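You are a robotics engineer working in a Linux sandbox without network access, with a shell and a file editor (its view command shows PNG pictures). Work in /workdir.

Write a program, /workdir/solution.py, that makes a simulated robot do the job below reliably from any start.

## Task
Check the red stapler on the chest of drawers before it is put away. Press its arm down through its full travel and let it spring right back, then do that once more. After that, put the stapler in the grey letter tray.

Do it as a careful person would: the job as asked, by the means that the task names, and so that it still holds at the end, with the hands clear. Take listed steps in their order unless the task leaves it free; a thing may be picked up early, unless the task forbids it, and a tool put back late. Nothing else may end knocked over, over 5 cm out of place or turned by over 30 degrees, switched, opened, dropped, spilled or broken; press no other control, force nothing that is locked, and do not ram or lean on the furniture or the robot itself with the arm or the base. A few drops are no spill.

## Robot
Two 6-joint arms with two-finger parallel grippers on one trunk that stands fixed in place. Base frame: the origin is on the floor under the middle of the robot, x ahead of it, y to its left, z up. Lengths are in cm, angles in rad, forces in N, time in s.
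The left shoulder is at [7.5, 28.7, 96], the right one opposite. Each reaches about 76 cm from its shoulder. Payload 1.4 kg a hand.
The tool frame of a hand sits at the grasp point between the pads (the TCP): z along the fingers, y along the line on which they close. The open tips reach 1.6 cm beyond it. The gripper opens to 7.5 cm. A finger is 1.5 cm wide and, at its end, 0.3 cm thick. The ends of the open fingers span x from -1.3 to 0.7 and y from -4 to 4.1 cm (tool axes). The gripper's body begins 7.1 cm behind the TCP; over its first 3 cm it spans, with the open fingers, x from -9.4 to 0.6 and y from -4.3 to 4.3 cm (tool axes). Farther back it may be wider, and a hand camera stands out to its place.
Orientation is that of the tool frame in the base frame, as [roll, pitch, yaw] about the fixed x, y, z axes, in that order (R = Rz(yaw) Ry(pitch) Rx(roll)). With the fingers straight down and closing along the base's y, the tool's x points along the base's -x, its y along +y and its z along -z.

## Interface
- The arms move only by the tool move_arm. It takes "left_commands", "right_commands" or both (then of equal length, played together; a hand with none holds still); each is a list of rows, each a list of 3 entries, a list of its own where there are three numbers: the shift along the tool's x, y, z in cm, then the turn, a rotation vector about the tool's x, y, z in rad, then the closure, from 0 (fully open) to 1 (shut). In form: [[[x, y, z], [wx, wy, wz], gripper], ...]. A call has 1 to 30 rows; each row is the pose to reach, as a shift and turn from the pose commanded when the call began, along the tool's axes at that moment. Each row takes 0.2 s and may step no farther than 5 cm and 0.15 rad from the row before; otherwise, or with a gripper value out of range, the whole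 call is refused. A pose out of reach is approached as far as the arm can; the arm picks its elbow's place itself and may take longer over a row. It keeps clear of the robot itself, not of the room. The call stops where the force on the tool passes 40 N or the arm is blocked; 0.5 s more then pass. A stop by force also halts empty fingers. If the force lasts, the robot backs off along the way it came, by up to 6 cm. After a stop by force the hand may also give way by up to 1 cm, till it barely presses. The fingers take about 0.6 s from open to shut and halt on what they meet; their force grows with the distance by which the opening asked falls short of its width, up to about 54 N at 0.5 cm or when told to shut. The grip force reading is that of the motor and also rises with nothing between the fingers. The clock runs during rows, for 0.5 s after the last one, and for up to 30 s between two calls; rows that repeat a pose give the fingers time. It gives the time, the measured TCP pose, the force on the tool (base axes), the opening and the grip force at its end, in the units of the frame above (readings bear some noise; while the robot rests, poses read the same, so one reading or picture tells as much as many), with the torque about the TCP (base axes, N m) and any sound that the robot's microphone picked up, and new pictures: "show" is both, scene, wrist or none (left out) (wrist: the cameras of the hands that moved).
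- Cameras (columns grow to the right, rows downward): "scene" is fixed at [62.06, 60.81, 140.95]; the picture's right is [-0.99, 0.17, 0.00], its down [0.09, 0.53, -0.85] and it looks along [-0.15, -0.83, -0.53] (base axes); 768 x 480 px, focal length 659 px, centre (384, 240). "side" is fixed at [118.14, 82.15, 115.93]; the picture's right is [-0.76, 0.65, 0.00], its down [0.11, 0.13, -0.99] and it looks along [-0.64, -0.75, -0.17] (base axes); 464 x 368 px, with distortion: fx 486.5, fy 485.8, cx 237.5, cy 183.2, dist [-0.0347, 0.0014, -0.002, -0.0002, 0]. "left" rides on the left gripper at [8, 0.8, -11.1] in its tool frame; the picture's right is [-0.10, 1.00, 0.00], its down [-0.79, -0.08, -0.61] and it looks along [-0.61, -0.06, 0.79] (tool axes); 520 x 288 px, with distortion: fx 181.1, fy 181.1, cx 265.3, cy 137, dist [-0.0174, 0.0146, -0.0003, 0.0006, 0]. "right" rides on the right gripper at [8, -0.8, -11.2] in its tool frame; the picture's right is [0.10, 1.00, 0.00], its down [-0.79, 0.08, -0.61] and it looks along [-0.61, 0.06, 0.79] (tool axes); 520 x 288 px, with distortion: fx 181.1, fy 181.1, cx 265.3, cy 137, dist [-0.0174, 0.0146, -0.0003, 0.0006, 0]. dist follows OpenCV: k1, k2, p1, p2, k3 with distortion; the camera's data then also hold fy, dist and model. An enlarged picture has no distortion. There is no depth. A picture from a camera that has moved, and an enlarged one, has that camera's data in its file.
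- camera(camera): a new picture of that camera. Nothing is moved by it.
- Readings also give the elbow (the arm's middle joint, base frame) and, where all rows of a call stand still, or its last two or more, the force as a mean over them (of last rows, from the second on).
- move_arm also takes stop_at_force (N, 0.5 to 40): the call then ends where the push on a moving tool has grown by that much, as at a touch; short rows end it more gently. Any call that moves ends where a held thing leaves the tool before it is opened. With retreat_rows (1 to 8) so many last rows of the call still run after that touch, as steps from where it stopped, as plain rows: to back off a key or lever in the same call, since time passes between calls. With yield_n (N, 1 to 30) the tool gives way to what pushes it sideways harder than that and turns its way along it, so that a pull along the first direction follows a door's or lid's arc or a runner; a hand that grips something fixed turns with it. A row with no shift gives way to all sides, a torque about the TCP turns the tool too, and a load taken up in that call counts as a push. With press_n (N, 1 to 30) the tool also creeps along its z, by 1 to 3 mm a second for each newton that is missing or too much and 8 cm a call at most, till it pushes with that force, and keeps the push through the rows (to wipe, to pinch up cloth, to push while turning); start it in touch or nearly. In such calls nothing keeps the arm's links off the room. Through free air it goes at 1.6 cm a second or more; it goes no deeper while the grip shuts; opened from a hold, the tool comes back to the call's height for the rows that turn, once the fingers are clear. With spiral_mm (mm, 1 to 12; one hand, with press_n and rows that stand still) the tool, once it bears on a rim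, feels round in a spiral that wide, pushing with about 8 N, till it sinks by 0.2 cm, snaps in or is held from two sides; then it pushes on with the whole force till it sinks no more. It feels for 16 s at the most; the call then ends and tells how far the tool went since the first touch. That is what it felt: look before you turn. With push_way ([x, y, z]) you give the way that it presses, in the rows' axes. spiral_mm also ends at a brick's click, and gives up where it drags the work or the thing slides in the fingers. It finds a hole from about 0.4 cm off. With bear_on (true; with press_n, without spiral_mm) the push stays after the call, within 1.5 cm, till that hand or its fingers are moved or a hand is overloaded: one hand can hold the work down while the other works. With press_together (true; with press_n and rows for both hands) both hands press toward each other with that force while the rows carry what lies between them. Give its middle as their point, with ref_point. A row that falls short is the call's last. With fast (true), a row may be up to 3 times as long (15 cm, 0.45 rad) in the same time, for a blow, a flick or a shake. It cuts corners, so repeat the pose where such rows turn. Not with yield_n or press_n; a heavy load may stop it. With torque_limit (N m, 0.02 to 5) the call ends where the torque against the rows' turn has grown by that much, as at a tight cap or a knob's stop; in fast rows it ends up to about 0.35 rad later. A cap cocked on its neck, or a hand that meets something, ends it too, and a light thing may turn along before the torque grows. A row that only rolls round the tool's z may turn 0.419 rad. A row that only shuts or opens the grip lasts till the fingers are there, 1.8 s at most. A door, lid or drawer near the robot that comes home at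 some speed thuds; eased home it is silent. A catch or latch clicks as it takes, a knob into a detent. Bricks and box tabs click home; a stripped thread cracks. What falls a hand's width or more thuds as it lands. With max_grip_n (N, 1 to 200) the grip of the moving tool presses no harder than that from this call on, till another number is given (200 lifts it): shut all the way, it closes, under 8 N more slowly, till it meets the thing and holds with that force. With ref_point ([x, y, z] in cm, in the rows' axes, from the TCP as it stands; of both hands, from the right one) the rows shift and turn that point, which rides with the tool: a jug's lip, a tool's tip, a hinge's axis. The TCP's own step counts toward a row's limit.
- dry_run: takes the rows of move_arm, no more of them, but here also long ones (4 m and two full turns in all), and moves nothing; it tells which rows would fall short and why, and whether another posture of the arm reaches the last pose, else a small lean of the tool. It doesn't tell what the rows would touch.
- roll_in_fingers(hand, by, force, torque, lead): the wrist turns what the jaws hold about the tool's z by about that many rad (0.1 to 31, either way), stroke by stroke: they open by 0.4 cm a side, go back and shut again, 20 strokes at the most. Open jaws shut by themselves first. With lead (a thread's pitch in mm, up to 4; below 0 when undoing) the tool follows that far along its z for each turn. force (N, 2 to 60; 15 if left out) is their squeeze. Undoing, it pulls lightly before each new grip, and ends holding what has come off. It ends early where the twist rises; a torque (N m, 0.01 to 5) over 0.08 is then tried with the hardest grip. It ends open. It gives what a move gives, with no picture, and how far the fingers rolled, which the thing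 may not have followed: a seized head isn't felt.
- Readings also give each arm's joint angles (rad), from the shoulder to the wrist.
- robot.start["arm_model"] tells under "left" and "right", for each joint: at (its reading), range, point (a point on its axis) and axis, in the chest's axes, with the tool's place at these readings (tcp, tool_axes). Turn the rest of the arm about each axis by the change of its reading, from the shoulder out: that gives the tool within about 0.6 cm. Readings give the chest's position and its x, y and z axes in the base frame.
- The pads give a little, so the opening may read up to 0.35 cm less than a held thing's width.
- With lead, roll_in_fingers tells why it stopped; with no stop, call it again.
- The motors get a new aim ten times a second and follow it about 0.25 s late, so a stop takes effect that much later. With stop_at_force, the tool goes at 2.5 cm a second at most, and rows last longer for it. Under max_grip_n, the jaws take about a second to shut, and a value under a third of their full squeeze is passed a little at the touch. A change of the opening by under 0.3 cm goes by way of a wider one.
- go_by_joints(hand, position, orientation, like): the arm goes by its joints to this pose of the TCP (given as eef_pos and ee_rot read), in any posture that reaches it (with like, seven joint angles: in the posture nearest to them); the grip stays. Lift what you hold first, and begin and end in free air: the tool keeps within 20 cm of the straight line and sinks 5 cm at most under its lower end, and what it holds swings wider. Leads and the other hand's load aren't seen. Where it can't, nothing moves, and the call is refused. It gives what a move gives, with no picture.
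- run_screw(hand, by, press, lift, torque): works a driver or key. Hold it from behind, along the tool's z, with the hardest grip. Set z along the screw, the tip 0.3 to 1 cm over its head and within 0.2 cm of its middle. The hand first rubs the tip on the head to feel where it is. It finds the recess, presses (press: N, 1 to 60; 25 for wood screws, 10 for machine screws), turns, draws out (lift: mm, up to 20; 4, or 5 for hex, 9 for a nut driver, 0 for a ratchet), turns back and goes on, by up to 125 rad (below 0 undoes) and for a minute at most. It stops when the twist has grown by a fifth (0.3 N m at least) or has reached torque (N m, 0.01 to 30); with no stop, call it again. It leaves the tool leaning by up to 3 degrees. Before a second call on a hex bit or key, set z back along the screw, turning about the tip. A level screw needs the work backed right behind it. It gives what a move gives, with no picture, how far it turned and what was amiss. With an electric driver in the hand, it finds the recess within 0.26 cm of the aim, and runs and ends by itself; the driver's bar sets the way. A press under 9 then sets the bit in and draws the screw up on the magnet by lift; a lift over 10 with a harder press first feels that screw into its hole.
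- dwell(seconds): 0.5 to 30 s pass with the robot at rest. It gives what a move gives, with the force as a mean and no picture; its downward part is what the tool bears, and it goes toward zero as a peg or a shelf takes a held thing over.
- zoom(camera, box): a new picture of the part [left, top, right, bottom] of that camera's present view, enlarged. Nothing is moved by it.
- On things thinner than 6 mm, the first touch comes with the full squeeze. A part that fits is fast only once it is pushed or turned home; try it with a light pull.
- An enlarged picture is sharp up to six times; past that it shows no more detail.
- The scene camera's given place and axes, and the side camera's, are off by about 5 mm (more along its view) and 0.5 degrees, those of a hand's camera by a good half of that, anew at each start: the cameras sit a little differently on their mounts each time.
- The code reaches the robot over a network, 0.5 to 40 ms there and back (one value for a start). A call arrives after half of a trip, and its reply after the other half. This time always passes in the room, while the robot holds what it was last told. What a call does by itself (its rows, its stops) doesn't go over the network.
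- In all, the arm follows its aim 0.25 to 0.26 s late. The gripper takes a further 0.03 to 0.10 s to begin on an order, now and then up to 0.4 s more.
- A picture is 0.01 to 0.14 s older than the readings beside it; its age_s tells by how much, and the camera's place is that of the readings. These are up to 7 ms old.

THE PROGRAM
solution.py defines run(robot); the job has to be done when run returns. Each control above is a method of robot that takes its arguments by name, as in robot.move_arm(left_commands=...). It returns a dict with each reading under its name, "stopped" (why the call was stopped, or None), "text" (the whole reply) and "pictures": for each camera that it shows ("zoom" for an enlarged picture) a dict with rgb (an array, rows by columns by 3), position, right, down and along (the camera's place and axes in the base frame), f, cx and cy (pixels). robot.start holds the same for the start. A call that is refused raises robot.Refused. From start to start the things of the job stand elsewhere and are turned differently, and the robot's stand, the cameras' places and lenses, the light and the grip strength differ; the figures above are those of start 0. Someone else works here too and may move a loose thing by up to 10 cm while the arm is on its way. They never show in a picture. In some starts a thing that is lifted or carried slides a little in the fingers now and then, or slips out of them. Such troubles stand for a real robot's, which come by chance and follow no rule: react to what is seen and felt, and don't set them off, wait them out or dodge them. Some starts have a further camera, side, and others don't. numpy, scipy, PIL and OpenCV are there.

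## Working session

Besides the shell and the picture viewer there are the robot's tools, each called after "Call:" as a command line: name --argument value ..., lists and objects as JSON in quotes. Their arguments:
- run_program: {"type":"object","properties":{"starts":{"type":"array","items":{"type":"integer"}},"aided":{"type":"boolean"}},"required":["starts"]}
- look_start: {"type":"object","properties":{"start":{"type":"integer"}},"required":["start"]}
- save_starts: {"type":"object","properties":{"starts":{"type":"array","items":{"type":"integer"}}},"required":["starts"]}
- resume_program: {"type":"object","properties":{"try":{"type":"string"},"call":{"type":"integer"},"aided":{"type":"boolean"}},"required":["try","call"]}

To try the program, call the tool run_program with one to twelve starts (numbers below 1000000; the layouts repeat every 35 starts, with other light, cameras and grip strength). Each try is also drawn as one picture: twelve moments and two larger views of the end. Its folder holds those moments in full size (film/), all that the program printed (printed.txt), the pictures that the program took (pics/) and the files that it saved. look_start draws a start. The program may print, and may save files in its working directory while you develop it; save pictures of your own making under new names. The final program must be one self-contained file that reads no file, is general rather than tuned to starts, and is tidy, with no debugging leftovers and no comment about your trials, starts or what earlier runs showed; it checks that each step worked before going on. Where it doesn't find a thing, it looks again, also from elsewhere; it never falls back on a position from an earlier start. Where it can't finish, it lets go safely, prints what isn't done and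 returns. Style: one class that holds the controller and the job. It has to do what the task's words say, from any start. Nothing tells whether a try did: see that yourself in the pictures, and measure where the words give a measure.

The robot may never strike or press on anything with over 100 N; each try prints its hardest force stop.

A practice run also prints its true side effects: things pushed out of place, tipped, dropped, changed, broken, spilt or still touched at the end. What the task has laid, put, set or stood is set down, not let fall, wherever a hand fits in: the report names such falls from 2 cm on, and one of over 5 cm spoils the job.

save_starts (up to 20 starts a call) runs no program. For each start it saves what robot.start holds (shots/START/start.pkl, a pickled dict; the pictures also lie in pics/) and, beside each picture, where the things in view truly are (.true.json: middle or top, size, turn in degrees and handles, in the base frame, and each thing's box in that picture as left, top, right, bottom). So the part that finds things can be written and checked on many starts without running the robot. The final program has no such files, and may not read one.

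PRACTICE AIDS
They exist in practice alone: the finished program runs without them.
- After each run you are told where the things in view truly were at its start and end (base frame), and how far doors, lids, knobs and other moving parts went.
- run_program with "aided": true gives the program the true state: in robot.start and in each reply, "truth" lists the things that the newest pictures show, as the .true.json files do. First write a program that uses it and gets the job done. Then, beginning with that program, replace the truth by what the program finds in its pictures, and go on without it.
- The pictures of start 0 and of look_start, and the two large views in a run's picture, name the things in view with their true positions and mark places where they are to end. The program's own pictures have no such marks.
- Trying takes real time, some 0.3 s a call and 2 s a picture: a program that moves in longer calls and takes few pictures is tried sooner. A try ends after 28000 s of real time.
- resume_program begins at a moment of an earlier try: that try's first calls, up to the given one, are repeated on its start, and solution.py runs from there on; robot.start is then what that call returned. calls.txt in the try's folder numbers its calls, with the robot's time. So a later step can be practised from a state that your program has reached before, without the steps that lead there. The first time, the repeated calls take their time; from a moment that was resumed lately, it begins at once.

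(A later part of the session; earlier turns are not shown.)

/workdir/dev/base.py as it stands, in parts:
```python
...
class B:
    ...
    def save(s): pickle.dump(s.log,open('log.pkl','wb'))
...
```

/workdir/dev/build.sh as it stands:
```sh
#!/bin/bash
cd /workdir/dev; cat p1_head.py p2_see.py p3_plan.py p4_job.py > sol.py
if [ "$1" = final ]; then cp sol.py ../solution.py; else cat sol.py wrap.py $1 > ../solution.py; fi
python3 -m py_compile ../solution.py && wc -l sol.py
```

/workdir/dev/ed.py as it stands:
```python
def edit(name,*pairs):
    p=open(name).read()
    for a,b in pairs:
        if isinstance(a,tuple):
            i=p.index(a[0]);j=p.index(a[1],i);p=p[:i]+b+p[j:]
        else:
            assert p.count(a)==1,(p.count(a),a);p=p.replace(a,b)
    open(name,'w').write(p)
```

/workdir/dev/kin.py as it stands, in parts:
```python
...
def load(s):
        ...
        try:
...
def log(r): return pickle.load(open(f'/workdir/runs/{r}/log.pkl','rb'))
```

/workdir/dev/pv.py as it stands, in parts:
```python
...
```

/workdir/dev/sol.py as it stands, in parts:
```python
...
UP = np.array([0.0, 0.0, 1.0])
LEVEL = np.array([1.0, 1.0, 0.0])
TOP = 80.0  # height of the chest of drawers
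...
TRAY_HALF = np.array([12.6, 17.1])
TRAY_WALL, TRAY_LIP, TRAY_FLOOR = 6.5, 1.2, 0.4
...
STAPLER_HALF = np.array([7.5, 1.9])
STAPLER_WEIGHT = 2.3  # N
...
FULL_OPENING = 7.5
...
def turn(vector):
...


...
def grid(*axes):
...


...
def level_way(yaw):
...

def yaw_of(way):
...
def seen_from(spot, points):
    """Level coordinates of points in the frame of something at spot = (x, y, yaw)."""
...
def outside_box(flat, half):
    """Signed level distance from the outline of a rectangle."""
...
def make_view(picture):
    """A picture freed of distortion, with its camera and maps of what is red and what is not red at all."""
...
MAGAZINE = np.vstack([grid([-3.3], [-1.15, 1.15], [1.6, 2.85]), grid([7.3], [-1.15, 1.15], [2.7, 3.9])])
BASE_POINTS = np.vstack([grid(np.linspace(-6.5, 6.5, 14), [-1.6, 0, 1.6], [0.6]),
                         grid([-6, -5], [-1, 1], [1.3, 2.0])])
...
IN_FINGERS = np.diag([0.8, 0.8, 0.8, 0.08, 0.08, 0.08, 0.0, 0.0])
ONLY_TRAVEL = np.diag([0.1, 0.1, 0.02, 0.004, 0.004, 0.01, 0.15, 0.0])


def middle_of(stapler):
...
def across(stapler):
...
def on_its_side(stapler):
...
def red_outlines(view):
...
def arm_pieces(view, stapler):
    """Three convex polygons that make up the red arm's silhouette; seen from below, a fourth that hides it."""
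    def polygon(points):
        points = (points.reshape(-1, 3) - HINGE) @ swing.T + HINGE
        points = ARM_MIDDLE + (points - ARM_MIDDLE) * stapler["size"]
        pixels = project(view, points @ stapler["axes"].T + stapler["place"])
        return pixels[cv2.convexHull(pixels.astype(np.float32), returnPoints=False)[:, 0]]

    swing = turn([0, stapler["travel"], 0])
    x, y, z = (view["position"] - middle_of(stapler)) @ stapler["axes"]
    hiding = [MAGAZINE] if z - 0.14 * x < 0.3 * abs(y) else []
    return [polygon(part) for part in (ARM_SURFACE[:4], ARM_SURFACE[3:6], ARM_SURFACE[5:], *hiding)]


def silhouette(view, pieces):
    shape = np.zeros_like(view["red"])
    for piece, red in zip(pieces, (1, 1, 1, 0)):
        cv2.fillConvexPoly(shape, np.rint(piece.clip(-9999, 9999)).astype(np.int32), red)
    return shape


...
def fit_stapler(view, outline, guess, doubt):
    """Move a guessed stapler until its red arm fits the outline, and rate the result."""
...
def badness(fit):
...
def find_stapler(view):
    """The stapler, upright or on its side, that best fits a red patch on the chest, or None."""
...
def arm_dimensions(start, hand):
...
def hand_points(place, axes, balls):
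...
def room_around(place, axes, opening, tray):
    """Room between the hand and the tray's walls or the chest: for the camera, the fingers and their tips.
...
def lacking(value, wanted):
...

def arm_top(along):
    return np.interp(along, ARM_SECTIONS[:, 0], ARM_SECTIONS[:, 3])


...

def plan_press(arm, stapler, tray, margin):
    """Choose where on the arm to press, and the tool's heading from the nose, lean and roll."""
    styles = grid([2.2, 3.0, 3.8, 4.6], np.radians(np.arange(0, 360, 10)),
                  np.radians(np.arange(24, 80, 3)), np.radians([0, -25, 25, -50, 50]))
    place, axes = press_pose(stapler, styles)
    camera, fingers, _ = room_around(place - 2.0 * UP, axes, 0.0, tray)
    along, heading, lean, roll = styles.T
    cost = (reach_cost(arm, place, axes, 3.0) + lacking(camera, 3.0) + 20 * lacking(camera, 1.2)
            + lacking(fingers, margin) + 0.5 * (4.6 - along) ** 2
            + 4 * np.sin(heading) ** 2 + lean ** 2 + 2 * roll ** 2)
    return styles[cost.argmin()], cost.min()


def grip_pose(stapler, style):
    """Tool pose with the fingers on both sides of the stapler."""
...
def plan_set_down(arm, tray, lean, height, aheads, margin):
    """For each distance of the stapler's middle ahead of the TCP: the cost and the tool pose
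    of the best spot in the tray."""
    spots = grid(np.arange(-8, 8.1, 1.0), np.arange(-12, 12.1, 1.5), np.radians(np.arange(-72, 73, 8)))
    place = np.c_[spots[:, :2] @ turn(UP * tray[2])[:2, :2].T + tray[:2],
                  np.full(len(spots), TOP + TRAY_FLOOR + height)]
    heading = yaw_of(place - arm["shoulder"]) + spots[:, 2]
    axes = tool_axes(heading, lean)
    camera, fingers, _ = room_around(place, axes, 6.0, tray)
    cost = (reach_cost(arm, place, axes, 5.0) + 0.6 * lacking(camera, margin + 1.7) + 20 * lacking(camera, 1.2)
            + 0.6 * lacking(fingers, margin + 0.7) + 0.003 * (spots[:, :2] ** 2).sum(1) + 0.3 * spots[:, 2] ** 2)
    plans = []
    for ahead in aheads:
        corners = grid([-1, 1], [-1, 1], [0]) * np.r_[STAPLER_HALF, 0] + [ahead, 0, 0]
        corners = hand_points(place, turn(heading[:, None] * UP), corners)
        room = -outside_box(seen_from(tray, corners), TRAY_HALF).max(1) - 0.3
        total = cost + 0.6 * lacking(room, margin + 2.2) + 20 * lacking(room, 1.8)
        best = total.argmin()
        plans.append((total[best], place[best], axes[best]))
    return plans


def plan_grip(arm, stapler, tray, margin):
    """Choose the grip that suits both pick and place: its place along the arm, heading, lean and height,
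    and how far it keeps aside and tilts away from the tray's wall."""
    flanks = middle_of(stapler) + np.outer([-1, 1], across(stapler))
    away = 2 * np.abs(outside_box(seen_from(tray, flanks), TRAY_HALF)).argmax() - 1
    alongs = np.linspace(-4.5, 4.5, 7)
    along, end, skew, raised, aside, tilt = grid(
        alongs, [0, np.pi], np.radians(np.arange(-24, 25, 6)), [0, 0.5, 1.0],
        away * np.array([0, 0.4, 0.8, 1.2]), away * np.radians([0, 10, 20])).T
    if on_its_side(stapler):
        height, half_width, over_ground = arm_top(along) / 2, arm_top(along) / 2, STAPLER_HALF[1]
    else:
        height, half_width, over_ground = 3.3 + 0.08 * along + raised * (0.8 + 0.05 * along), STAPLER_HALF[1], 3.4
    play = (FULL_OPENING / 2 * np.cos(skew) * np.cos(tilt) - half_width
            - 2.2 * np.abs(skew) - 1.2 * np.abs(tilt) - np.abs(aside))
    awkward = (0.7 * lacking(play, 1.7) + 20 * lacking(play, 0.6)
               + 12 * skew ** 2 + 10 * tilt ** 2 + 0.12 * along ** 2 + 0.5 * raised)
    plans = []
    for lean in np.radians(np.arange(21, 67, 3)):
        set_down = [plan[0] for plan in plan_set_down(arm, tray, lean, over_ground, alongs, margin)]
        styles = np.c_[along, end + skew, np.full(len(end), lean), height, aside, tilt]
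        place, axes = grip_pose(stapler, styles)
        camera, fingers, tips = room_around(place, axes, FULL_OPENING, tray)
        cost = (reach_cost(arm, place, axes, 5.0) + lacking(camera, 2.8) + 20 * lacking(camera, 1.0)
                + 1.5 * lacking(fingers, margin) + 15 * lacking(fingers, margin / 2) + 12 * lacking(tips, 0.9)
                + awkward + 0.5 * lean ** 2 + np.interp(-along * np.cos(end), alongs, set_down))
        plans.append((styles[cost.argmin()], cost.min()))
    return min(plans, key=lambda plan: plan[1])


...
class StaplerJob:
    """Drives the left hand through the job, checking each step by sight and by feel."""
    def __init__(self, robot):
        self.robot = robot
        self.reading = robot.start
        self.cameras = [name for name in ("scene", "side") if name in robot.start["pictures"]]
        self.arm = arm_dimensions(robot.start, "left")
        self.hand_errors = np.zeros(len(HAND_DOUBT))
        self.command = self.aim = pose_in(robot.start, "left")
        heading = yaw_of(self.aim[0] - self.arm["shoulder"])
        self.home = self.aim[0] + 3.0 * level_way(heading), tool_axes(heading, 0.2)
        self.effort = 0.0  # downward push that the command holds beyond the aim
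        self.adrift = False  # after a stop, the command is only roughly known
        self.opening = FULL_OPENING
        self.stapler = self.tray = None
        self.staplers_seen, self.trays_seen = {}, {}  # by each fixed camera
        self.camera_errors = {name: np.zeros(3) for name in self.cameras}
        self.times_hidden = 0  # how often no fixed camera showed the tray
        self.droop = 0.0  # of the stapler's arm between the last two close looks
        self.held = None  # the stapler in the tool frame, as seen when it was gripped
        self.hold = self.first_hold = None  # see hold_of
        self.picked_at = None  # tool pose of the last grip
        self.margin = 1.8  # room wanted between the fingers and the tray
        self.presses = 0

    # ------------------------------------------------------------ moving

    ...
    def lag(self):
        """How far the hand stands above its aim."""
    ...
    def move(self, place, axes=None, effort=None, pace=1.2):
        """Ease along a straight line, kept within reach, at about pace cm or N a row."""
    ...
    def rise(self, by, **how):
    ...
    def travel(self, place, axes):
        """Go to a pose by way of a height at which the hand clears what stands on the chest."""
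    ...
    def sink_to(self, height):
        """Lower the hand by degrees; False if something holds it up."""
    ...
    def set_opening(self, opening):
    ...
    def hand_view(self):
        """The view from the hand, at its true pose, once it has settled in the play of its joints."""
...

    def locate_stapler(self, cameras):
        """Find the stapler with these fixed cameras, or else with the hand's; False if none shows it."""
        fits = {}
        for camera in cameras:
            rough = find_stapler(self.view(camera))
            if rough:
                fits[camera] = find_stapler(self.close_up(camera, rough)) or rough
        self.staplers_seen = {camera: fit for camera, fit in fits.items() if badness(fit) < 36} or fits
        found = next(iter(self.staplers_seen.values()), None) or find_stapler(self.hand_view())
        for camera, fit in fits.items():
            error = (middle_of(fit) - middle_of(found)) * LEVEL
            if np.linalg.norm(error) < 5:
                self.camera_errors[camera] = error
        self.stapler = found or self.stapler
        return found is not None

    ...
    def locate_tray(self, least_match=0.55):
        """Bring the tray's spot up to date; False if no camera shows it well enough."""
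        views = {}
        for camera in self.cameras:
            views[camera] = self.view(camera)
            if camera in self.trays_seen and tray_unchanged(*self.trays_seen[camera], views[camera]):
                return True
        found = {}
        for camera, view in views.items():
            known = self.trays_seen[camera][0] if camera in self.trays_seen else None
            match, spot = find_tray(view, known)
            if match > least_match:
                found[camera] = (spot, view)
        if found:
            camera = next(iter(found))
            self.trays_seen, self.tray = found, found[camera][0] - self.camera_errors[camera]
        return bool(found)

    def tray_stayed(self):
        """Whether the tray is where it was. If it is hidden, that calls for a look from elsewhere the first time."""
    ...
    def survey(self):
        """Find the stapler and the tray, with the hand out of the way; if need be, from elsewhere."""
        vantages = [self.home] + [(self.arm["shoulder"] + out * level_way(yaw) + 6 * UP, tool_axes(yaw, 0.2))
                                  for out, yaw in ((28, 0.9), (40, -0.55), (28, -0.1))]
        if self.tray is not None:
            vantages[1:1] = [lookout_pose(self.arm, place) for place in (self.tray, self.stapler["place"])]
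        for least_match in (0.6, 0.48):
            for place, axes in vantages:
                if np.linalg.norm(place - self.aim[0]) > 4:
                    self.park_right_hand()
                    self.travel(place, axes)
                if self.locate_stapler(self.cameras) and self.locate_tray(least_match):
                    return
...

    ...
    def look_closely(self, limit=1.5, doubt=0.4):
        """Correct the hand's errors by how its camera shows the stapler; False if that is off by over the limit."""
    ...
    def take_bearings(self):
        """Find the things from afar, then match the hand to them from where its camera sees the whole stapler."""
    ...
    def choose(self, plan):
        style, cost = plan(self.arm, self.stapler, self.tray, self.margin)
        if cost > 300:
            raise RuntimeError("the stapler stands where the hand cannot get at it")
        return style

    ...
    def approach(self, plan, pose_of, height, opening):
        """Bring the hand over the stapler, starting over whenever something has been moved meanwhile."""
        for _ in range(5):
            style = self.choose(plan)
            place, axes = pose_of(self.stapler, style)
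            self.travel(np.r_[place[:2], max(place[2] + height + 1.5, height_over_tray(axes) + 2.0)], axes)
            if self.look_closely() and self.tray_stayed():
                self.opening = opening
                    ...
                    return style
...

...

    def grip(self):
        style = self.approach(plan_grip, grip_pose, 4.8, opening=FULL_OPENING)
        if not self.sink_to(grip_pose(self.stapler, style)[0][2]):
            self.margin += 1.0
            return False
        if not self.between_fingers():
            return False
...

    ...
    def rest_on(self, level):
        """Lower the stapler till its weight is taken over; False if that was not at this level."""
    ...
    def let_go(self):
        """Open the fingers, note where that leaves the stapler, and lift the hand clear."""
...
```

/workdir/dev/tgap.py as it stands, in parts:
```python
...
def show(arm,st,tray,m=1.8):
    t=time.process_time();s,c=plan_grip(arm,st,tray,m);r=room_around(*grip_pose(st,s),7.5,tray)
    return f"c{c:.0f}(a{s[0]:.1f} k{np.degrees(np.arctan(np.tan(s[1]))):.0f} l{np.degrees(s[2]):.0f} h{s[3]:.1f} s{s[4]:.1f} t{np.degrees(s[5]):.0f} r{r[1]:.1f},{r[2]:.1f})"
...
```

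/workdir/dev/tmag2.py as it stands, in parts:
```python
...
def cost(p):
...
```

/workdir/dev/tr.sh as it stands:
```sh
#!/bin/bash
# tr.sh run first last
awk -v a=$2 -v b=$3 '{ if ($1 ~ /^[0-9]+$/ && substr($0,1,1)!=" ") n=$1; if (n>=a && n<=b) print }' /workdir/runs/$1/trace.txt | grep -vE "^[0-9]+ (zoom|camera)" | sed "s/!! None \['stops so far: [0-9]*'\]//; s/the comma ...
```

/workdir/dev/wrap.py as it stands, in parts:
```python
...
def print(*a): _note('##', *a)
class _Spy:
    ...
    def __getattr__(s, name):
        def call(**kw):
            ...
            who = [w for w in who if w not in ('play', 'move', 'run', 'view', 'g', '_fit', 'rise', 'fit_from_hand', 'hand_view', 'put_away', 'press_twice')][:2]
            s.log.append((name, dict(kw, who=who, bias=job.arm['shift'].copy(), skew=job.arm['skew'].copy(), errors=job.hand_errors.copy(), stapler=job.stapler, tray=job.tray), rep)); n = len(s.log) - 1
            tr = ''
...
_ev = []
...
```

```bash
cd /workdir/dev; python3 - <<'E'
from ed import edit
edit('p3_plan.py',
('''def arm_top(along):''','''def repeat_cost(place, axes, failed):
    """A cost for tool poses like those that have failed."""
    return sum(8 * np.exp(-((place - was_at) ** 2).sum(-1) / 6 - ((axes - was_turned) ** 2).sum((-1, -2)) / 0.1)
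               for was_at, was_turned in failed)


def arm_top(along):'''),
('def plan_press(arm, stapler, tray, margin):','def plan_press(arm, stapler, tray, margin, failed):'),
('''            + lacking(fingers, margin) + 0.5 * (4.6 - along) ** 2
''','''            + lacking(fingers, margin) + 0.5 * (4.6 - along) ** 2 + repeat_cost(place, axes, failed)
'''),
('def plan_grip(arm, stapler, tray, margin):','''def room_when_gripped(place, yaw, along, tray):
    """Room between the tray's walls and the stapler, once the fingers have centred it and turned it to this yaw."""
    flanks = grid(np.linspace(-1, 1, 7), [-1, 1], [0]) * np.r_[STAPLER_HALF, 0]
    flanks = hand_points(place - along[:, None] * level_way(yaw), turn(yaw[:, None] * UP), flanks)
    own_side = np.sign(outside_box(seen_from(tray, place), TRAY_HALF))
    return (own_side[:, None] * outside_box(seen_from(tray, flanks), TRAY_HALF)).min(1)


def plan_grip(arm, stapler, tray, margin, failed):'''),
('''    plans = []
    for lean in np.radians(np.arange(21, 67, 3)):
        set_down = [plan[0] for plan in plan_set_down(arm, tray, lean, over_ground, alongs, margin)]
        styles = np.c_[along, end + skew, np.full(len(end), lean), height, aside, tilt]
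''','''    styles = np.c_[along, end + skew, 0 * along, height, aside, tilt]
    room = room_when_gripped(grip_pose(stapler, styles)[0], yaw_of(stapler["axes"][:, 0]) + skew, along, tray)
    awkward += 12 * lacking(room, min(room.max(), 0.5))
    plans = []
    for lean in np.radians(np.arange(21, 67, 3)):
        set_down = [plan[0] for plan in plan_set_down(arm, tray, lean, over_ground, alongs, margin)]
        styles[:, 2] = lean
'''),
('''                + awkward + 0.5 * lean ** 2 + np.interp(-along * np.cos(end), alongs, set_down))
        plans.append((styles[cost.argmin()], cost.min()))''','''                + awkward + 0.5 * lean ** 2 + repeat_cost(place, axes, failed)
                + np.interp(-along * np.cos(end), alongs, set_down))
        plans.append((styles[cost.argmin()].copy(), cost.min()))'''))
edit('p2_see.py',
('''ONLY_TRAVEL = np.diag([0.1, 0.1, 0.02, 0.004, 0.004, 0.01, 0.15, 0.0])
''','''ONLY_TRAVEL = np.diag([0.1, 0.1, 0.02, 0.004, 0.004, 0.01, 0.15, 0.0])
POOR_FIT = 36  # see badness
'''))
edit('p4_job.py',
('''        self.stapler = self.tray = None
''','''        self.stapler = None
'''),
('''        self.camera_errors = {name: np.zeros(3) for name in self.cameras}
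''','''        self.camera_errors = {name: np.zeros(3) for name in self.cameras}  # against the scene camera
        self.camera_doubt = np.inf
'''),
('''        self.presses = 0

''','''        self.failed = []  # tool poses that did not work out
        self.presses = 0

    @property
    def tray(self):
        """The tray's spot (x, y, yaw)."""
        camera, (spot, _) = next(iter(self.trays_seen.items()))
        return spot - self.camera_errors[camera]

'''),
('''    def locate_stapler(self, cameras):''','''    def compare_cameras(self, places, doubt):
        """Learn how far the side camera is off, from the thing that both fixed cameras have shown best."""
        if len(places) == 2 and doubt <= self.camera_doubt and np.linalg.norm((places[1] - places[0])[:2]) < 5:
            self.camera_errors["side"], self.camera_doubt = (places[1] - places[0]) * LEVEL, doubt

    def locate_stapler(self, cameras):'''),
('''        self.staplers_seen = {camera: fit for camera, fit in fits.items() if badness(fit) < 36} or fits
        found = next(iter(self.staplers_seen.values()), None) or find_stapler(self.hand_view())
        for camera, fit in fits.items():
            error = (middle_of(fit) - middle_of(found)) * LEVEL
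            if np.linalg.norm(error) < 5:
                self.camera_errors[camera] = error
        self.stapler = found or self.stapler
''','''        self.staplers_seen = {camera: fit for camera, fit in fits.items() if badness(fit) < POOR_FIT} or fits
        if fits:
            self.compare_cameras([middle_of(fit) for fit in fits.values()], max(map(badness, fits.values())))
            camera, fit = next(iter(self.staplers_seen.items()))
            found = dict(fit, place=fit["place"] - self.camera_errors[camera])
        else:
            found = find_stapler(self.hand_view())
        self.stapler = found or self.stapler
'''),
('''        if found:
            camera = next(iter(found))
            self.trays_seen, self.tray = found, found[camera][0] - self.camera_errors[camera]
        return bool(found)
''','''        self.compare_cameras([spot for spot, _ in found.values()], POOR_FIT)
        self.trays_seen = found or self.trays_seen
        return bool(found)
'''),
('''        if self.tray is not None:
''','''        if self.stapler:
'''),
('''self.locate_stapler(self.cameras) and self.locate_tray(least_match):''','''self.locate_tray(least_match) and self.locate_stapler(self.cameras):'''),
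('''self.tray, self.margin)
        if cost > 300''','''self.tray, self.margin, self.failed)
        if cost > 300'''),
('''        for _ in range(5):
            style = self.choose(plan)''','''        for attempt in range(6):
            style = self.choose(plan)'''),
('''            if self.look_closely() and self.tray_stayed():''','''            if self.look_closely(limit=1.5 + 0.6 * attempt) and self.tray_stayed():'''),
('''                    return style
            self.take_bearings()''','''                    return style
            if attempt:
                self.failed.append((place, axes))
            self.take_bearings()'''),
('''        if not self.sink_to(grip_pose(self.stapler, style)[0][2]):
            self.margin += 1.0
''','''        if not self.sink_to(grip_pose(self.stapler, style)[0][2]):
            self.failed.append(grip_pose(self.stapler, style))
            self.margin += 1.0
'''))
edit('wrap.py',('tray=job.tray)','tray=job.tray if job.trays_seen else None)'))
E
sed -i 's/plan_grip(arm,st,tray,m)/plan_grip(arm,st,tray,m,[])/' tgap.py
./build.sh; python3 tgap.py 2>&1 | cut -c1-260
cat > t2020.py <<'E'
import pickle
from sol import *
np.set_printoptions(precision=2,suppress=True,linewidth=200)
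L=pickle.load(open('/workdir/runs/044_start2020/log.pkl','rb'))
arm=arm_dimensions(L[0][2],'left'); kw=L[76][1]
for tray in (kw['tray'],kw['tray']-[1.08,1.23,0]):
    failed=[]
    for m in (1.8,2.8,3.8):
        s,c=plan_grip(arm,kw['stapler'],tray,m,failed); failed.append(grip_pose(kw['stapler'],s)); print(s,round(c),np.array(room_around(*failed[-1],7.5,tray)))
E
python3 t2020.py
```

```text
1151 sol.py
24 0.5:c113(a4.5 k0 l54 h4.7 s1.2 t10 r-1.0,-0.9) 1.5:c35(a-1.5 k-6 l39 h3.9 s1.2 t10 r0.0,0.0) 2.5:c8(a-3.0 k0 l39 h3.4 s1.2 t10 r0.6,1.0) 3.7:c3(a-3.0 k0 l39 h3.1 s0.8 t10 r1.2,1.8)
0 0.5:c116(a-1.5 k-6 l48 h3.9 s1.2 t10 r-1.0,-1.0) 1.5:c38(a-3.0 k-6 l45 h3.4 s1.2 t10 r-0.1,0.0) 2.5:c9(a-1.5 k0 l48 h3.9 s1.2 t10 r0.5,1.0) 3.7:c3(a-1.5 k0 l51 h3.9 s0.8 t10 r1.1,1.8)
10 0.5:c110(a4.5 k-0 l51 h4.7 s-1.2 t-10 r-1.0,-1.0) 1.5:c36(a4.5 k-0 l48 h4.7 s-1.2 t-10 r-0.1,0.0) 2.5:c9(a4.5 k-0 l48 h4.7 s-1.2 t-10 r0.7,1.0) 3.7:c5(a3.0 k-0 l51 h4.5 s-1.2 t-0 r0.9,2.5)
28 0.5:c20(a1.5 k0 l48 h4.3 s0.4 t20 r0.6,3.4) 1.5:c19(a1.5 k6 l48 h4.3 s0.4 t20 r1.0,3.8) 2.5:c8(a-1.5 k0 l45 h3.9 s0.8 t20 r0.8,0.8) 3.7:c4(a-3.0 k-6 l45 h3.1 s0.8 t10 r1.5,1.8)
2 c3(a1.5 k0 l36 h3.4 s0.8 t10 r1.0,1.6)
4 c4(a1.5 k-0 l51 h4.3 s-0.8 t-10 r1.1,1.9)
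6 c4(a1.5 k0 l51 h4.3 s0.8 t10 r1.5,3.9)
8 c4(a-3.0 k12 l48 h3.1 s0.0 t0 r6.0,6.6)
11 c5(a0.0 k-18 l51 h4.1 s-0.0 t-10 r1.4,4.2)
14 c4(a3.0 k-0 l36 h4.0 s-1.2 t-0 r1.0,1.3)
15 c3(a1.5 k0 l51 h4.3 s0.4 t10 r1.4,4.2)
16 c4(a3.0 k-0 l42 h4.0 s-1.2 t-0 r1.1,1.3)
22 c5(a3.0 k-0 l51 h4.0 s-0.4 t-20 r1.4,2.8)
30 c3(a-3.0 k0 l51 h3.4 s0.0 t0 r2.2,2.2)
1.2241212518857143
[ 4.5   3.35  0.99  4.68 -1.2  -0.  ] 197 [ 2.22 -1.58 -1.58]
[ 4.5   3.35  0.89  3.66 -1.2  -0.  ] 260 [ 2.75 -1.62 -1.62]
[ 4.5   3.35  0.94  4.68 -1.2  -0.  ] 334 [ 3.  -1.6 -1.6]
[ 4.5   3.25  0.52  3.66 -1.2  -0.  ] 52 [ 8.   -0.34 -0.28]
[ 4.5   3.25  0.89  4.68 -1.2  -0.  ] 86 [ 3.78 -0.37 -0.22]
[ 4.5   3.25  0.47  4.68 -1.2  -0.  ] 131 [ 9.73 -0.33 -0.28]
```

```bash
cd /workdir/dev; cat > tside.py <<'E'
import pickle
from sol import *
from PIL import Image
np.set_printoptions(precision=2,suppress=True,linewidth=200)
L=pickle.load(open('/workdir/runs/042_start302/log.pkl','rb'))
ims=[]
for c in range(177,202):
    if not L[c][2].get('pictures') or c not in (178,179,187,201): continue
    v=make_view(next(iter(L[c][2]['pictures'].values()))); f=find_stapler(v)
    im=v['rgb'].clip(0,255).astype(np.uint8).copy()
    for o in red_outlines(v):
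        for p in o.astype(int): im[p[1],p[0]]=(0,255,0)
    if f:
        for p in arm_pieces(v,f): cv2.polylines(im,[p.round().astype(np.int32)],True,(255,255,0))
    print(c,L[c][0],L[c][1].get('camera'),im.shape,f and (f['place'],badness(f)))
    i=Image.fromarray(im); i.thumbnail((520,400)); ims.append(i)
W=Image.new('RGB',(1040,690))
for k,i in enumerate(ims): W.paste(i,(520*(k%2),400*(k//2)))
W.save('pv.png')
E
python3 tside.py
```

```text
178 zoom scene (480, 768, 3) (array([67.14,  2.42, 81.88]), np.float64(37.64021541523275))
179 camera side (368, 464, 3) None
187 camera left (288, 520, 3) (array([67.49,  1.27, 81.89]), np.float64(52.577856994016706))
201 camera left (288, 520, 3) (array([88.47, -4.46, 79.99]), np.float64(41.5934287493957))
```

View /workdir/dev/pv.png

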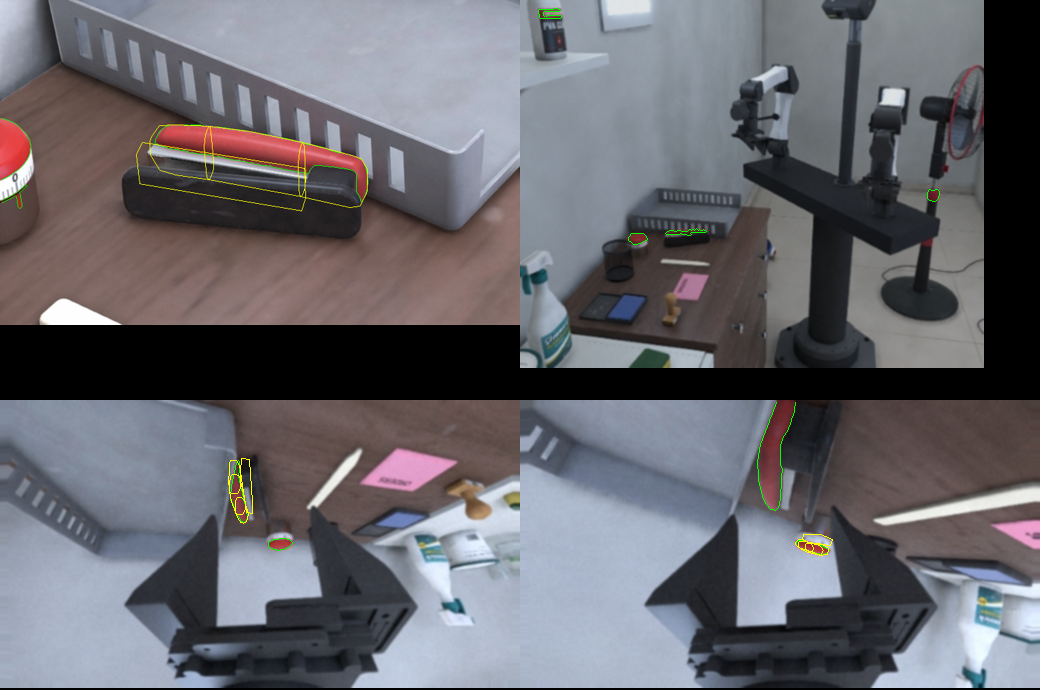

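```bash
cd /workdir/dev; python3 - <<'E'
from ed import edit
edit('p2_see.py',
('''BASE_POINTS = np.vstack''','''HINGE_BLOCK = grid([-6.6, -3.2], [-1.5, 1.5], [0.6, 2.7])
BASE_POINTS = np.vstack'''),
('seen from below, a fourth that hides it."""','seen from below, two more that hide it."""'),
('hiding = [MAGAZINE] if','hiding = [MAGAZINE, HINGE_BLOCK] if'),
('zip(pieces, (1, 1, 1, 0))','zip(pieces, (1, 1, 1, 0, 0))'))
edit('p3_plan.py',
('''def room_when_gripped(''','''def open_side(stapler, tray):
    """1 if the stapler's left faces away from the tray's wall, else -1."""
    flanks = middle_of(stapler) + np.outer([-1, 1], across(stapler))
    return 2 * np.abs(outside_box(seen_from(tray, flanks), TRAY_HALF)).argmax() - 1


def room_when_gripped('''),
('''    flanks = middle_of(stapler) + np.outer([-1, 1], across(stapler))
    away = 2 * np.abs(outside_box(seen_from(tray, flanks), TRAY_HALF)).argmax() - 1
''','''    away = open_side(stapler, tray)
'''),
('''                + 1.5 * lacking(fingers, margin) + 15 * lacking(fingers, margin / 2) + 12 * lacking(tips, 0.9)
                + awkward + 0.5 * lean ** 2 + repeat_cost(place, axes, failed)
''','''                + 1.5 * lacking(fingers, margin) + 15 * lacking(fingers, 0.9) + repeat_cost(place, axes, failed)
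                + 8 * (arm_top(along) - 3.5) * lacking(tips, 0.9) + awkward + 0.5 * lean ** 2
'''))
edit('p4_job.py',
('''    def grip(self):
''','''    def edge_in(self, style):
        """Where a finger might land on the tray's rim, lower it over the stapler and ease it across to the wall."""
        place, axes = grip_pose(self.stapler, style)
        tight = min(self.margin - 0.4 - room_around(place, axes, FULL_OPENING, self.tray)[2], 3.0)
        if tight > 0.6:
            away = open_side(self.stapler, self.tray) * across(self.stapler)
            tip = axes @ [0.7, -np.sign(axes[:, 1] @ away) * FULL_OPENING / 2, 1.6]
            stapler_top = 2 * STAPLER_HALF[1] if on_its_side(self.stapler) else arm_top(style[0])
            self.move(self.aim[0] + tight * away)
            if self.sink_to(TOP + (stapler_top + TRAY_WALL) / 2 - 0.4 - tip[2]):
                self.move(self.aim[0] - (tight + 0.6) * away, pace=0.3)
                self.locate_tray()

    def grip(self):
'''),
('''        if not self.sink_to(grip_pose(self.stapler, style)[0][2]):
''','''        self.edge_in(style)
        if not self.sink_to(grip_pose(self.stapler, style)[0][2]):
'''))
E
./build.sh
cat > tblk.py <<'E'
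import pickle, sol
from sol import *
np.set_printoptions(precision=2,suppress=True,linewidth=200)
L=pickle.load(open('/workdir/runs/042_start302/log.pkl','rb'))
V=[make_view(next(iter(L[c][2]['pictures'].values()))) for c in (177,178,187,201)]
g=dict(place=np.array([67.14,2.42,81.9]),axes=turn(UP*np.radians(-20))@turn([np.pi/2,0,0]),travel=0.,size=1.)
for x0,x1,hw,top in ((-6.6,-3.2,1.5,2.7),(-6.6,-3.2,1.5,3.0),(-6.6,-3.2,1.5,2.4),(-6.9,-3.2,1.5,2.7),(-6.6,-3.5,1.5,2.7),(-6.6,-3.2,1.7,2.5),(-6.6,-3.2,1.3,2.9)):
    sol.HINGE_BLOCK=grid([x0,x1],[-hw,hw],[0.6,top])
    out=[]
    for v in V:
        f=min((fit_stapler(v,o,g,IN_FINGERS) for o in red_outlines(v)),key=lambda f:f['cost'])
        out.append(f"c{f['cost']:.0f} e{f['on_edge']:.2f} f{f['filled']:.2f}")
    print(x0,x1,hw,top,*out,sep=' | ')
E
python3 tblk.py; cat x_drop.py
```

```text
1171 sol.py
-6.6 | -3.2 | 1.5 | 2.7 | c10 e0.90 f0.96 | c11 e0.82 f0.96 | c12 e0.75 f0.82 | c8 e0.91 f0.97
-6.6 | -3.2 | 1.5 | 3.0 | c11 e0.90 f0.97 | c10 e0.89 f0.99 | c13 e0.77 f0.87 | c14 e0.81 f0.94
-6.6 | -3.2 | 1.5 | 2.4 | c11 e0.83 f0.95 | c13 e0.78 f0.92 | c14 e0.75 f0.76 | c15 e0.73 f0.90
-6.9 | -3.2 | 1.5 | 2.7 | c12 e0.86 f0.95 | c13 e0.77 f0.97 | c12 e0.74 f0.85 | c8 e0.93 f0.96
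-6.6 | -3.5 | 1.5 | 2.7 | c10 e0.90 f0.96 | c11 e0.83 f0.96 | c12 e0.75 f0.82 | c8 e0.91 f0.97
-6.6 | -3.2 | 1.7 | 2.5 | c10 e0.92 f0.96 | c11 e0.78 f0.96 | c13 e0.78 f0.80 | c12 e0.77 f0.93
-6.6 | -3.2 | 1.3 | 2.9 | c10 e0.90 f0.96 | c11 e0.81 f0.97 | c13 e0.79 f0.86 | c10 e0.93 f0.95

# ==== practice only: skip the presses, drop once on the way
StaplerJob.press_twice = lambda s: None
_mo = StaplerJob.move_over
def _drop(self, place, axes):
    if getattr(self, 'dropped', 0): return _mo(self, place, axes)
    self.dropped = 1
    k = np.random.default_rng(int(abs(self.robot.start['left_wrist_force'][0] * 1000 + self.home[0][0] * 100))).uniform(0, 1)
    _ev.append(f'DROP{k:.2f}')
    o, f = self.aim
    _mo(self, o + k * (place - o), turn(k * turn_of(axes @ f.T)) @ f)
    self.set_opening(4.3); self.robot.dwell(seconds=1); self.set_opening(0.0); self.rise(0.0, effort=0.0)
    T = self.robot.camera(camera='scene')['truth']; T = {t['name']: t for t in (T['things'] if isinstance(T, dict) else T)}.get('stapler')
    _ev.append(T and f"{seen_from(self.tray, np.array(T['centre'])).round()}t{T['tilt']}z{T['centre'][2]}")
StaplerJob.move_over = _drop
```

```bash
cd /workdir/dev; sed -i 's/\[-1.5, 1.5\], \[0.6, 2.7\])/[-1.5, 1.5], [0.6, 2.8])/' p2_see.py; ./build.sh
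cat > tcmp.py <<'E'
import pickle,glob,sys,numpy as np,importlib
from multiprocessing import Pool
import sol, final_v5 as old
def one(p):
    d=pickle.load(open(p,'rb')); out=[]
    for cam in ('scene','side'):
        v=sol.make_view(d['pictures'][cam]); a,b=old.find_stapler(v),sol.find_stapler(v)
        if bool(a)!=bool(b) or (a and (np.linalg.norm(a['place']-b['place'])>0.3 or abs(sol.badness(a)-sol.badness(b))>3)):
            out.append(f"{p.split('/')[-2]} {cam} "+' -> '.join(str(f and (f['place'].round(1).tolist(),round(sol.badness(f)))) for f in (a,b)))
    return out
with Pool() as P: R=sum(P.map(one,sorted(glob.glob('/workdir/shots/*/start.pkl'))),[])
print(len(R)); print(*R[:25],sep='\n')
E
OMP_NUM_THREADS=1 OPENBLAS_NUM_THREADS=1 python3 tcmp.py
cat > x_jam.py <<'E'

# ==== practice only: skip the presses, first stand the stapler against the tray's wall
def _truth(self):
    T = {}
    for c in self.cameras:
        R = self.robot.camera(camera=c)['truth']; T.update({t['name']: t for t in (R['things'] if isinstance(R, dict) else R)})
    t, s = T['letter tray'], T['stapler']
    tray = np.r_[t['centre'][:2], np.radians(t['yaw'])]
    return tray, room_when_gripped(np.array([s['centre']]), np.radians([s['yaw']]), np.zeros(1), tray)[0]
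def _jam(self):
    for _ in range(3):
        if self.grip(): break
        self.let_go(); self.take_bearings()
    self.rise(self.lag() + 0.8, effort=-STAPLER_WEIGHT)
    c = seen_from(self.tray, self.stapler['place']); k = int(abs(c[1]) - 17.1 > abs(c[0]) - 12.6)
    n = level_way(self.tray[2] + k * np.pi / 2) * np.sign(c[k])
    a = np.arctan(np.tan(yaw_of(n) - yaw_of(self.aim[1][:, 1])))
    self.move(self.aim[0], turn(UP * np.clip(a, -0.5, 0.5)) @ self.aim[1])
    for _ in range(3): self.move(self.aim[0] - n * (_truth(self)[1] - 0.7) * 0.8, pace=0.5)
    self.rest_on(TOP); self.held = None
    self.set_opening(4.3); self.rise(9.0, effort=0.0, pace=0.6); self.travel(*self.home)
    t, g = _truth(self); _ev.append(f"JAM{g:.1f}@{len(self.robot.log)}{t[:2]}")
    self.margin = 1.8; self.take_bearings()
StaplerJob.press_twice = _jam
E
./build.sh x_jam.py
```

```text
1171 sol.py
3
148 side ([64.4, 5.6, 80.0], 38) -> ([64.0, 7.5, 80.0], 48)
380 side ([88.8, 14.7, 80.0], 47) -> ([89.3, 14.8, 80.0], 50)
68 side ([65.4, 5.1, 80.0], 33) -> ([66.1, 5.8, 80.0], 34)
1171 sol.py
```

Call:
run_program --starts '[2012,2013,2015,2017,2018,2021]' --aided true

```text
start 2012: the program ran to its end; ended at 193 s after 168 calls; force stops 0; side effects: none; picture: runs/045_start2012/film.png
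truly, at the start (base frame, cm): stapler arm middle [63.6, 8.7, 84.1], turned to -0.0 degrees (shut 0.0, open 9.0); stapler middle [63.5, 8.8, 81.6], turned -50.0 degrees; tray top [50.7, -6.6, 80.4], turned -136.0 degrees; letter tray middle [50.7, -6.6, 83.2], turned -136.0 degrees
truly, at the end (base frame, cm): stapler arm middle [52.1, -8.5, 84.5], turned to -0.0 degrees (shut 0.0, open 9.0); stapler middle [52.0, -8.3, 82.0], turned -48.0 degrees; tray top [49.5, -8.6, 80.4], turned -133.0 degrees; letter tray middle [49.5, -8.6, 83.2], turned -133.0 degrees
truly, parts that move: stapler arm turns from 0 (shut) to 9 (open) degrees: -0 at the start, -0 to 0.1 on the way, -0 at the end; top chest drawer slides from 0 (shut) to 343 (open) mm: 0 at the start, 0 to 0 on the way, 0 at the end; dial turns from 0 (shut) to 355 (open) degrees: 0 at the start, 0 to 0 on the way, 0 at the end; second chest drawer slides from 0 (shut) to 343 (open) mm: 0 at the start, 0 to 0 on the way, 0 at the end
## Done r0.88 JAM3.0@60[49.4 -8.5] r0.36 grip@92 r0.90 h4.3/48

start 2013: the program ran to its end; ended at 154 s after 154 calls; force stops 0; side effects: none; picture: runs/045_start2013/film.png
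truly, at the start (base frame, cm): stapler arm middle [63.7, 7.8, 84.1], turned to -0.0 degrees (shut 0.0, open 9.0); stapler middle [63.6, 7.8, 81.6], turned -42.0 degrees; tray top [55.6, -15.5, 80.4], turned 46.0 degrees; letter tray middle [55.6, -15.5, 83.2], turned 46.0 degrees; cream paper creaser middle [67.2, 13.0, 80.3], turned 138.0 degrees
truly, at the end (base frame, cm): stapler arm middle [50.4, -11.9, 84.5], turned to -0.0 degrees (shut 0.0, open 9.0); stapler middle [50.3, -11.8, 82.0], turned -44.0 degrees; tray top [55.8, -15.6, 80.4], turned 46.0 degrees; letter tray middle [55.8, -15.6, 83.2], turned 46.0 degrees; cream paper creaser middle [67.2, 13.0, 80.3], turned 138.0 degrees
truly, parts that move: stapler arm turns from 0 (shut) to 9 (open) degrees: -0 at the start, -0 to 0.2 on the way, -0 at the end; top chest drawer slides from 0 (shut) to 343 (open) mm: 0 at the start, 0 to 0 on the way, 0 at the end; dial turns from 0 (shut) to 355 (open) degrees: 0 at the start, 0 to 0 on the way, 0 at the end; second chest drawer slides from 0 (shut) to 343 (open) mm: 0 at the start, 0 to 0 on the way, 0 at the end
## Done look_closely@26 r0.92 JAM0.6@84[ 55.6 -15.5] r0.92 h3.4/39

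start 2015: the program ran to its end; ended at 182 s after 164 calls; force stops 0; side effects: none; picture: runs/045_start2015/film.png
truly, at the start (base frame, cm): stapler arm middle [65.1, 16.7, 84.1], turned to -0.0 degrees (shut 0.0, open 9.0); stapler middle [65.0, 16.8, 81.6], turned -31.0 degrees; tray top [55.7, -7.5, 80.4], turned 132.0 degrees; letter tray middle [55.7, -7.5, 83.2], turned 132.0 degrees
truly, at the end (base frame, cm): stapler arm middle [54.3, -8.5, 84.5], turned to -0.0 degrees (shut 0.0, open 9.0); stapler middle [54.2, -8.4, 82.0], turned -13.0 degrees; tray top [55.5, -7.7, 80.4], turned 132.0 degrees; letter tray middle [55.5, -7.7, 83.2], turned 132.0 degrees
truly, parts that move: stapler arm turns from 0 (shut) to 9 (open) degrees: -0 at the start, -0 to 3.2 on the way, -0 at the end; top chest drawer slides from 0 (shut) to 343 (open) mm: 0 at the start, 0 to 0 on the way, 0 at the end; dial turns from 0 (shut) to 355 (open) degrees: 0 at the start, 0 to 0 on the way, 0 at the end; second chest drawer slides from 0 (shut) to 343 (open) mm: 0 at the start, 0 to 0 on the way, 0 at the end
## Done look_closely@26 r0.89 JAM0.0@85[55.4 -7.7] r0.69 h3.9/57

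start 2017: the program ran to its end; ended at 199 s after 185 calls; force stops 0; side effects: none; picture: runs/045_start2017/film.png
truly, at the start (base frame, cm): stapler arm middle [69.1, 1.8, 84.1], turned to -0.0 degrees (shut 0.0, open 9.0); stapler middle [69.2, 1.8, 81.6], turned 158.0 degrees; tray top [57.8, -15.4, 80.4], turned -135.0 degrees; letter tray middle [57.8, -15.4, 83.2], turned -135.0 degrees
truly, at the end (base frame, cm): stapler arm middle [55.8, -13.8, 84.5], turned to -0.0 degrees (shut 0.0, open 9.0); stapler middle [55.9, -13.9, 82.0], turned 137.0 degrees; tray top [56.6, -17.0, 80.4], turned -132.0 degrees; letter tray middle [56.6, -17.0, 83.2], turned -132.0 degrees
truly, parts that move: stapler arm turns from 0 (shut) to 9 (open) degrees: -0 at the start, -0 to 1.7 on the way, -0 at the end; top chest drawer slides from 0 (shut) to 343 (open) mm: 0 at the start, 0 to 0 on the way, 0 at the end; dial turns from 0 (shut) to 355 (open) degrees: 0 at the start, 0 to 0 on the way, 0 at the end; second chest drawer slides from 0 (shut) to 343 (open) mm: 0 at the start, 0 to 0 on the way, 0 at the end
## Done r0.83 JAM1.2@65[ 57.2 -16.6] r0.04 grip@101 r0.75 h3.4/58

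start 2018: the program ran to its end; ended at 174 s after 156 calls; force stops 0; side effects: none; picture: runs/045_start2018/film.png
truly, at the start (base frame, cm): stapler arm middle [62.2, 5.4, 84.1], turned to -0.0 degrees (shut 0.0, open 9.0); stapler middle [62.2, 5.2, 81.6], turned 116.0 degrees; tray top [50.8, -15.2, 80.4], turned 55.0 degrees; letter tray middle [50.8, -15.2, 83.2], turned 55.0 degrees
truly, at the end (base frame, cm): stapler arm middle [46.5, -11.7, 84.5], turned to -0.0 degrees (shut 0.0, open 9.0); stapler middle [46.6, -11.7, 82.0], turned 149.0 degrees; tray top [49.4, -18.1, 80.4], turned 58.0 degrees; letter tray middle [49.4, -18.1, 83.2], turned 58.0 degrees
truly, parts that move: stapler arm turns from 0 (shut) to 9 (open) degrees: -0 at the start, -0 to 1.4 on the way, -0 at the end; top chest drawer slides from 0 (shut) to 343 (open) mm: 0 at the start, 0 to 0 on the way, 0 at the end; dial turns from 0 (shut) to 355 (open) degrees: 0 at the start, 0 to 0 on the way, 0 at the end; second chest drawer slides from 0 (shut) to 343 (open) mm: 0 at the start, 0 to 0 on the way, 0 at the end
## Done r0.87 JAM3.0@60[ 49.4 -18.1] look_closely@83 r0.81 h3.3/31 h3.9/38

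start 2021: the program ran to its end; ended at 154 s after 132 calls; force stops 0; side effects: none; picture: runs/045_start2021/film.png
truly, at the start (base frame, cm): stapler arm middle [62.2, 8.2, 84.1], turned to -0.0 degrees (shut 0.0, open 9.0); stapler middle [62.1, 8.3, 81.6], turned -62.0 degrees; tray top [58.0, -20.2, 80.4], turned 31.0 degrees; letter tray middle [58.0, -20.2, 83.2], turned 31.0 degrees
truly, at the end (base frame, cm): stapler arm middle [53.0, -15.7, 84.5], turned to -0.0 degrees (shut 0.0, open 9.0); stapler middle [53.0, -15.6, 82.0], turned -64.0 degrees; tray top [58.0, -20.3, 80.4], turned 31.0 degrees; letter tray middle [58.0, -20.3, 83.2], turned 31.0 degrees
truly, parts that move: stapler arm turns from 0 (shut) to 9 (open) degrees: -0 at the start, -0 to 0.4 on the way, -0 at the end; top chest drawer slides from 0 (shut) to 343 (open) mm: 0 at the start, 0 to 0 on the way, 0 at the end; dial turns from 0 (shut) to 355 (open) degrees: 0 at the start, 0 to 0 on the way, 0 at the end; second chest drawer slides from 0 (shut) to 343 (open) mm: 0 at the start, 0 to 0 on the way, 0 at the end
## Done r0.88 JAM0.8@60[ 58.  -20.2] r0.85 h3.6/48
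```

```bash
cd /workdir/dev; f() { ./tr.sh $1 $2 $3 150 | grep -E "choose|edge_in|sink_to|set_opening|red_share|line_up" | sed 's/E0.0 //; s/ w [0-9.]*//'; echo; }; f 045_start2012 66 94; f 045_start2017 72 103; f 045_start2015 92 128; python3 ttm.py 045_start2017 045_start2015 | cut -c1-100; python3 pv.py 045_start2012:92 045_start2017:101 045_start2015:122
```

```text
   > choose [ 1.5   3.14  0.68  4.29 -1.2  -0.17] 
80 93.3 line_up<hover [61.77  5.61 88.65] e [-0.16 -0.01 -0.43] Fz 0.6 T[59.8, 5.7, 81.6] y-43.0 t0 z80.0 a-0.0
86 97.6 sink_to<grip [61.91  5.63 86.52] e [-0.11 -0.08  0.01] Fz 0.8 T[62.6, 4.5, 81.6] y-41.0 t0 z80.0 a-0.0
87 99.3 sink_to<grip [62.14  5.6  85.24] e [ 0.12 -0.11  0.96] Fz 1.4 T[62.6, 4.5, 81.6] y-41.0 t0 z80.0 a-0.0
88 100.7 sink_to<grip [62.12  5.64 84.11] e [ 0.1  -0.07  0.79] Fz 1.3 T[62.6, 4.5, 81.6] y-41.0 t0 z80.0 a-0.0
   red_share 0.36
93 104.2 set_opening<let_go [62.11  5.64 84.09] e [ 0.09 -0.07  0.77] Fz 1.5 T[62.6, 4.5, 81.6] y-41.0 t0 z80.0 a-0.0

   > choose [-4.5  -0.1   0.73  3.23  1.2   0.17] 
85 90.9 line_up<hover [61.    1.96 88.61] e [ 0.01 -0.02  0.58] Fz 1.5 T[63.7, -0.7, 81.6] y140.0 t0 z80.0 a-0.0
91 94.4 edge_in<grip [61.77  2.77 88.56] e [ 0.02 -0.11  0.5 ] Fz -1.3 T[67.0, -1.8, 81.6] y138.0 t0 z80.0 a-0.0
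92 96.3 sink_to<edge_in [61.78  2.7  86.43] e [ 0.02 -0.17  0.86] Fz 1.5 T[71.3, -3.3, 81.6] y135.0 t0 z80.0 a-0.0
93 98.7 edge_in<grip [60.84  2.03 84.74] e [ 0.34  0.62 -0.83] Fz 0.2 T[71.3, -3.3, 81.6] y135.0 t0 z80.0 a-0.0
95 100.3 sink_to<grip [60.99  1.87 84.27] e [0.5  0.44 0.2 ] Fz 0.2 T[71.3, -3.3, 81.6] y135.0 t0 z80.0 a-0.0
96 101.6 sink_to<grip [61.07  1.81 83.97] e [0.58 0.38 0.94] Fz 1.7 T[71.3, -3.3, 81.6] y135.0 t0 z80.0 a-0.0
97 102.9 sink_to<grip [61.22  1.73 83.51] e [0.74 0.3  1.22] Fz 2.6 T[71.3, -3.3, 81.6] y135.0 t0 z80.0 a-0.0
   red_share 0.04
102 106.3 set_opening<let_go [61.21  1.73 83.49] e [0.73 0.3  1.2 ] Fz 2.2 T[71.3, -3.3, 81.6] y135.0 t0 z80.0 a-0.0

   > choose [-4.5   3.14  0.99  3.52 -1.2  -0.17] 
107 117.8 line_up<hover [68.84  7.72 89.33] e [ 0.08 -0.06  1.02] Fz 1.9 T[64.6, 10.8, 81.6] y-46.0 t0 z80.0 a-0.0
113 121.6 edge_in<grip [70.35  9.52 88.95] e [ 0.15 -0.14  0.68] Fz -0.4 T[64.6, 10.8, 81.6] y-46.0 t0 z80.0 a-0.0
114 123.5 sink_to<edge_in [70.2   9.6  85.68] e [-0.   -0.04  0.21] Fz 0.7 T[64.6, 10.8, 81.6] y-46.0 t0 z80.0 a-0.0
115 126.7 edge_in<grip [67.78  7.69 84.42] e [-0.06  0.3  -1.06] Fz -1.0 T[64.6, 10.8, 81.6] y-46.0 t0 z80.0 a-0.0
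117 128.1 sink_to<grip [67.81  7.65 84.1 ] e [-0.02  0.23 -0.48] Fz -0.6 T[64.6, 10.8, 81.6] y-46.0 t0 z80.0 a-0.0
118 129.2 sink_to<grip [67.88  7.63 83.92] e [ 0.05  0.21 -0.07] Fz 0.1 T[64.6, 10.8, 81.6] y-46.0 t0 z80.0 a-0.0
   red_share 0.69
123 132.9 set_opening<grip [67.76  7.45 83.88] e [-0.08  0.03 -0.11] Fz 0.3 T[64.8, 10.9, 81.7] y-46.0 t4 z80.0 a0.0

045_start2017
   53:letter tray:['_jam']:[ 0.  -0.1  0. ]
   56:letter tray:['_jam']:[-0.3 -0.4  0. ]
   57:letter tray:['rest_on', '_jam']:[ 0.  -0.2  0. ]
   59:letter tray:['set_opening', '_jam']:[-0.3 -0.5  0. ]
   93:letter tray:['edge_in', 'grip']:[ 0.  -0.1  0. ]
   95:letter tray:['sink_to', 'grip']:[-0.2 -0.1  0. ]
   96:letter tray:['sink_to', 'grip']:[-0.1 -0.1  0. ]
   97:letter tray:['sink_to', 'grip']:[-0.1  0.   0. ]
   103:letter tray:['let_go']:[-0.2 -0.1  0. ]
045_start2015
   80:letter tray:['_jam']:[-0.3 -0.2  0. ]
   151:letter tray:['rest_on', 'carry']:[0.1 0.  0. ]
```

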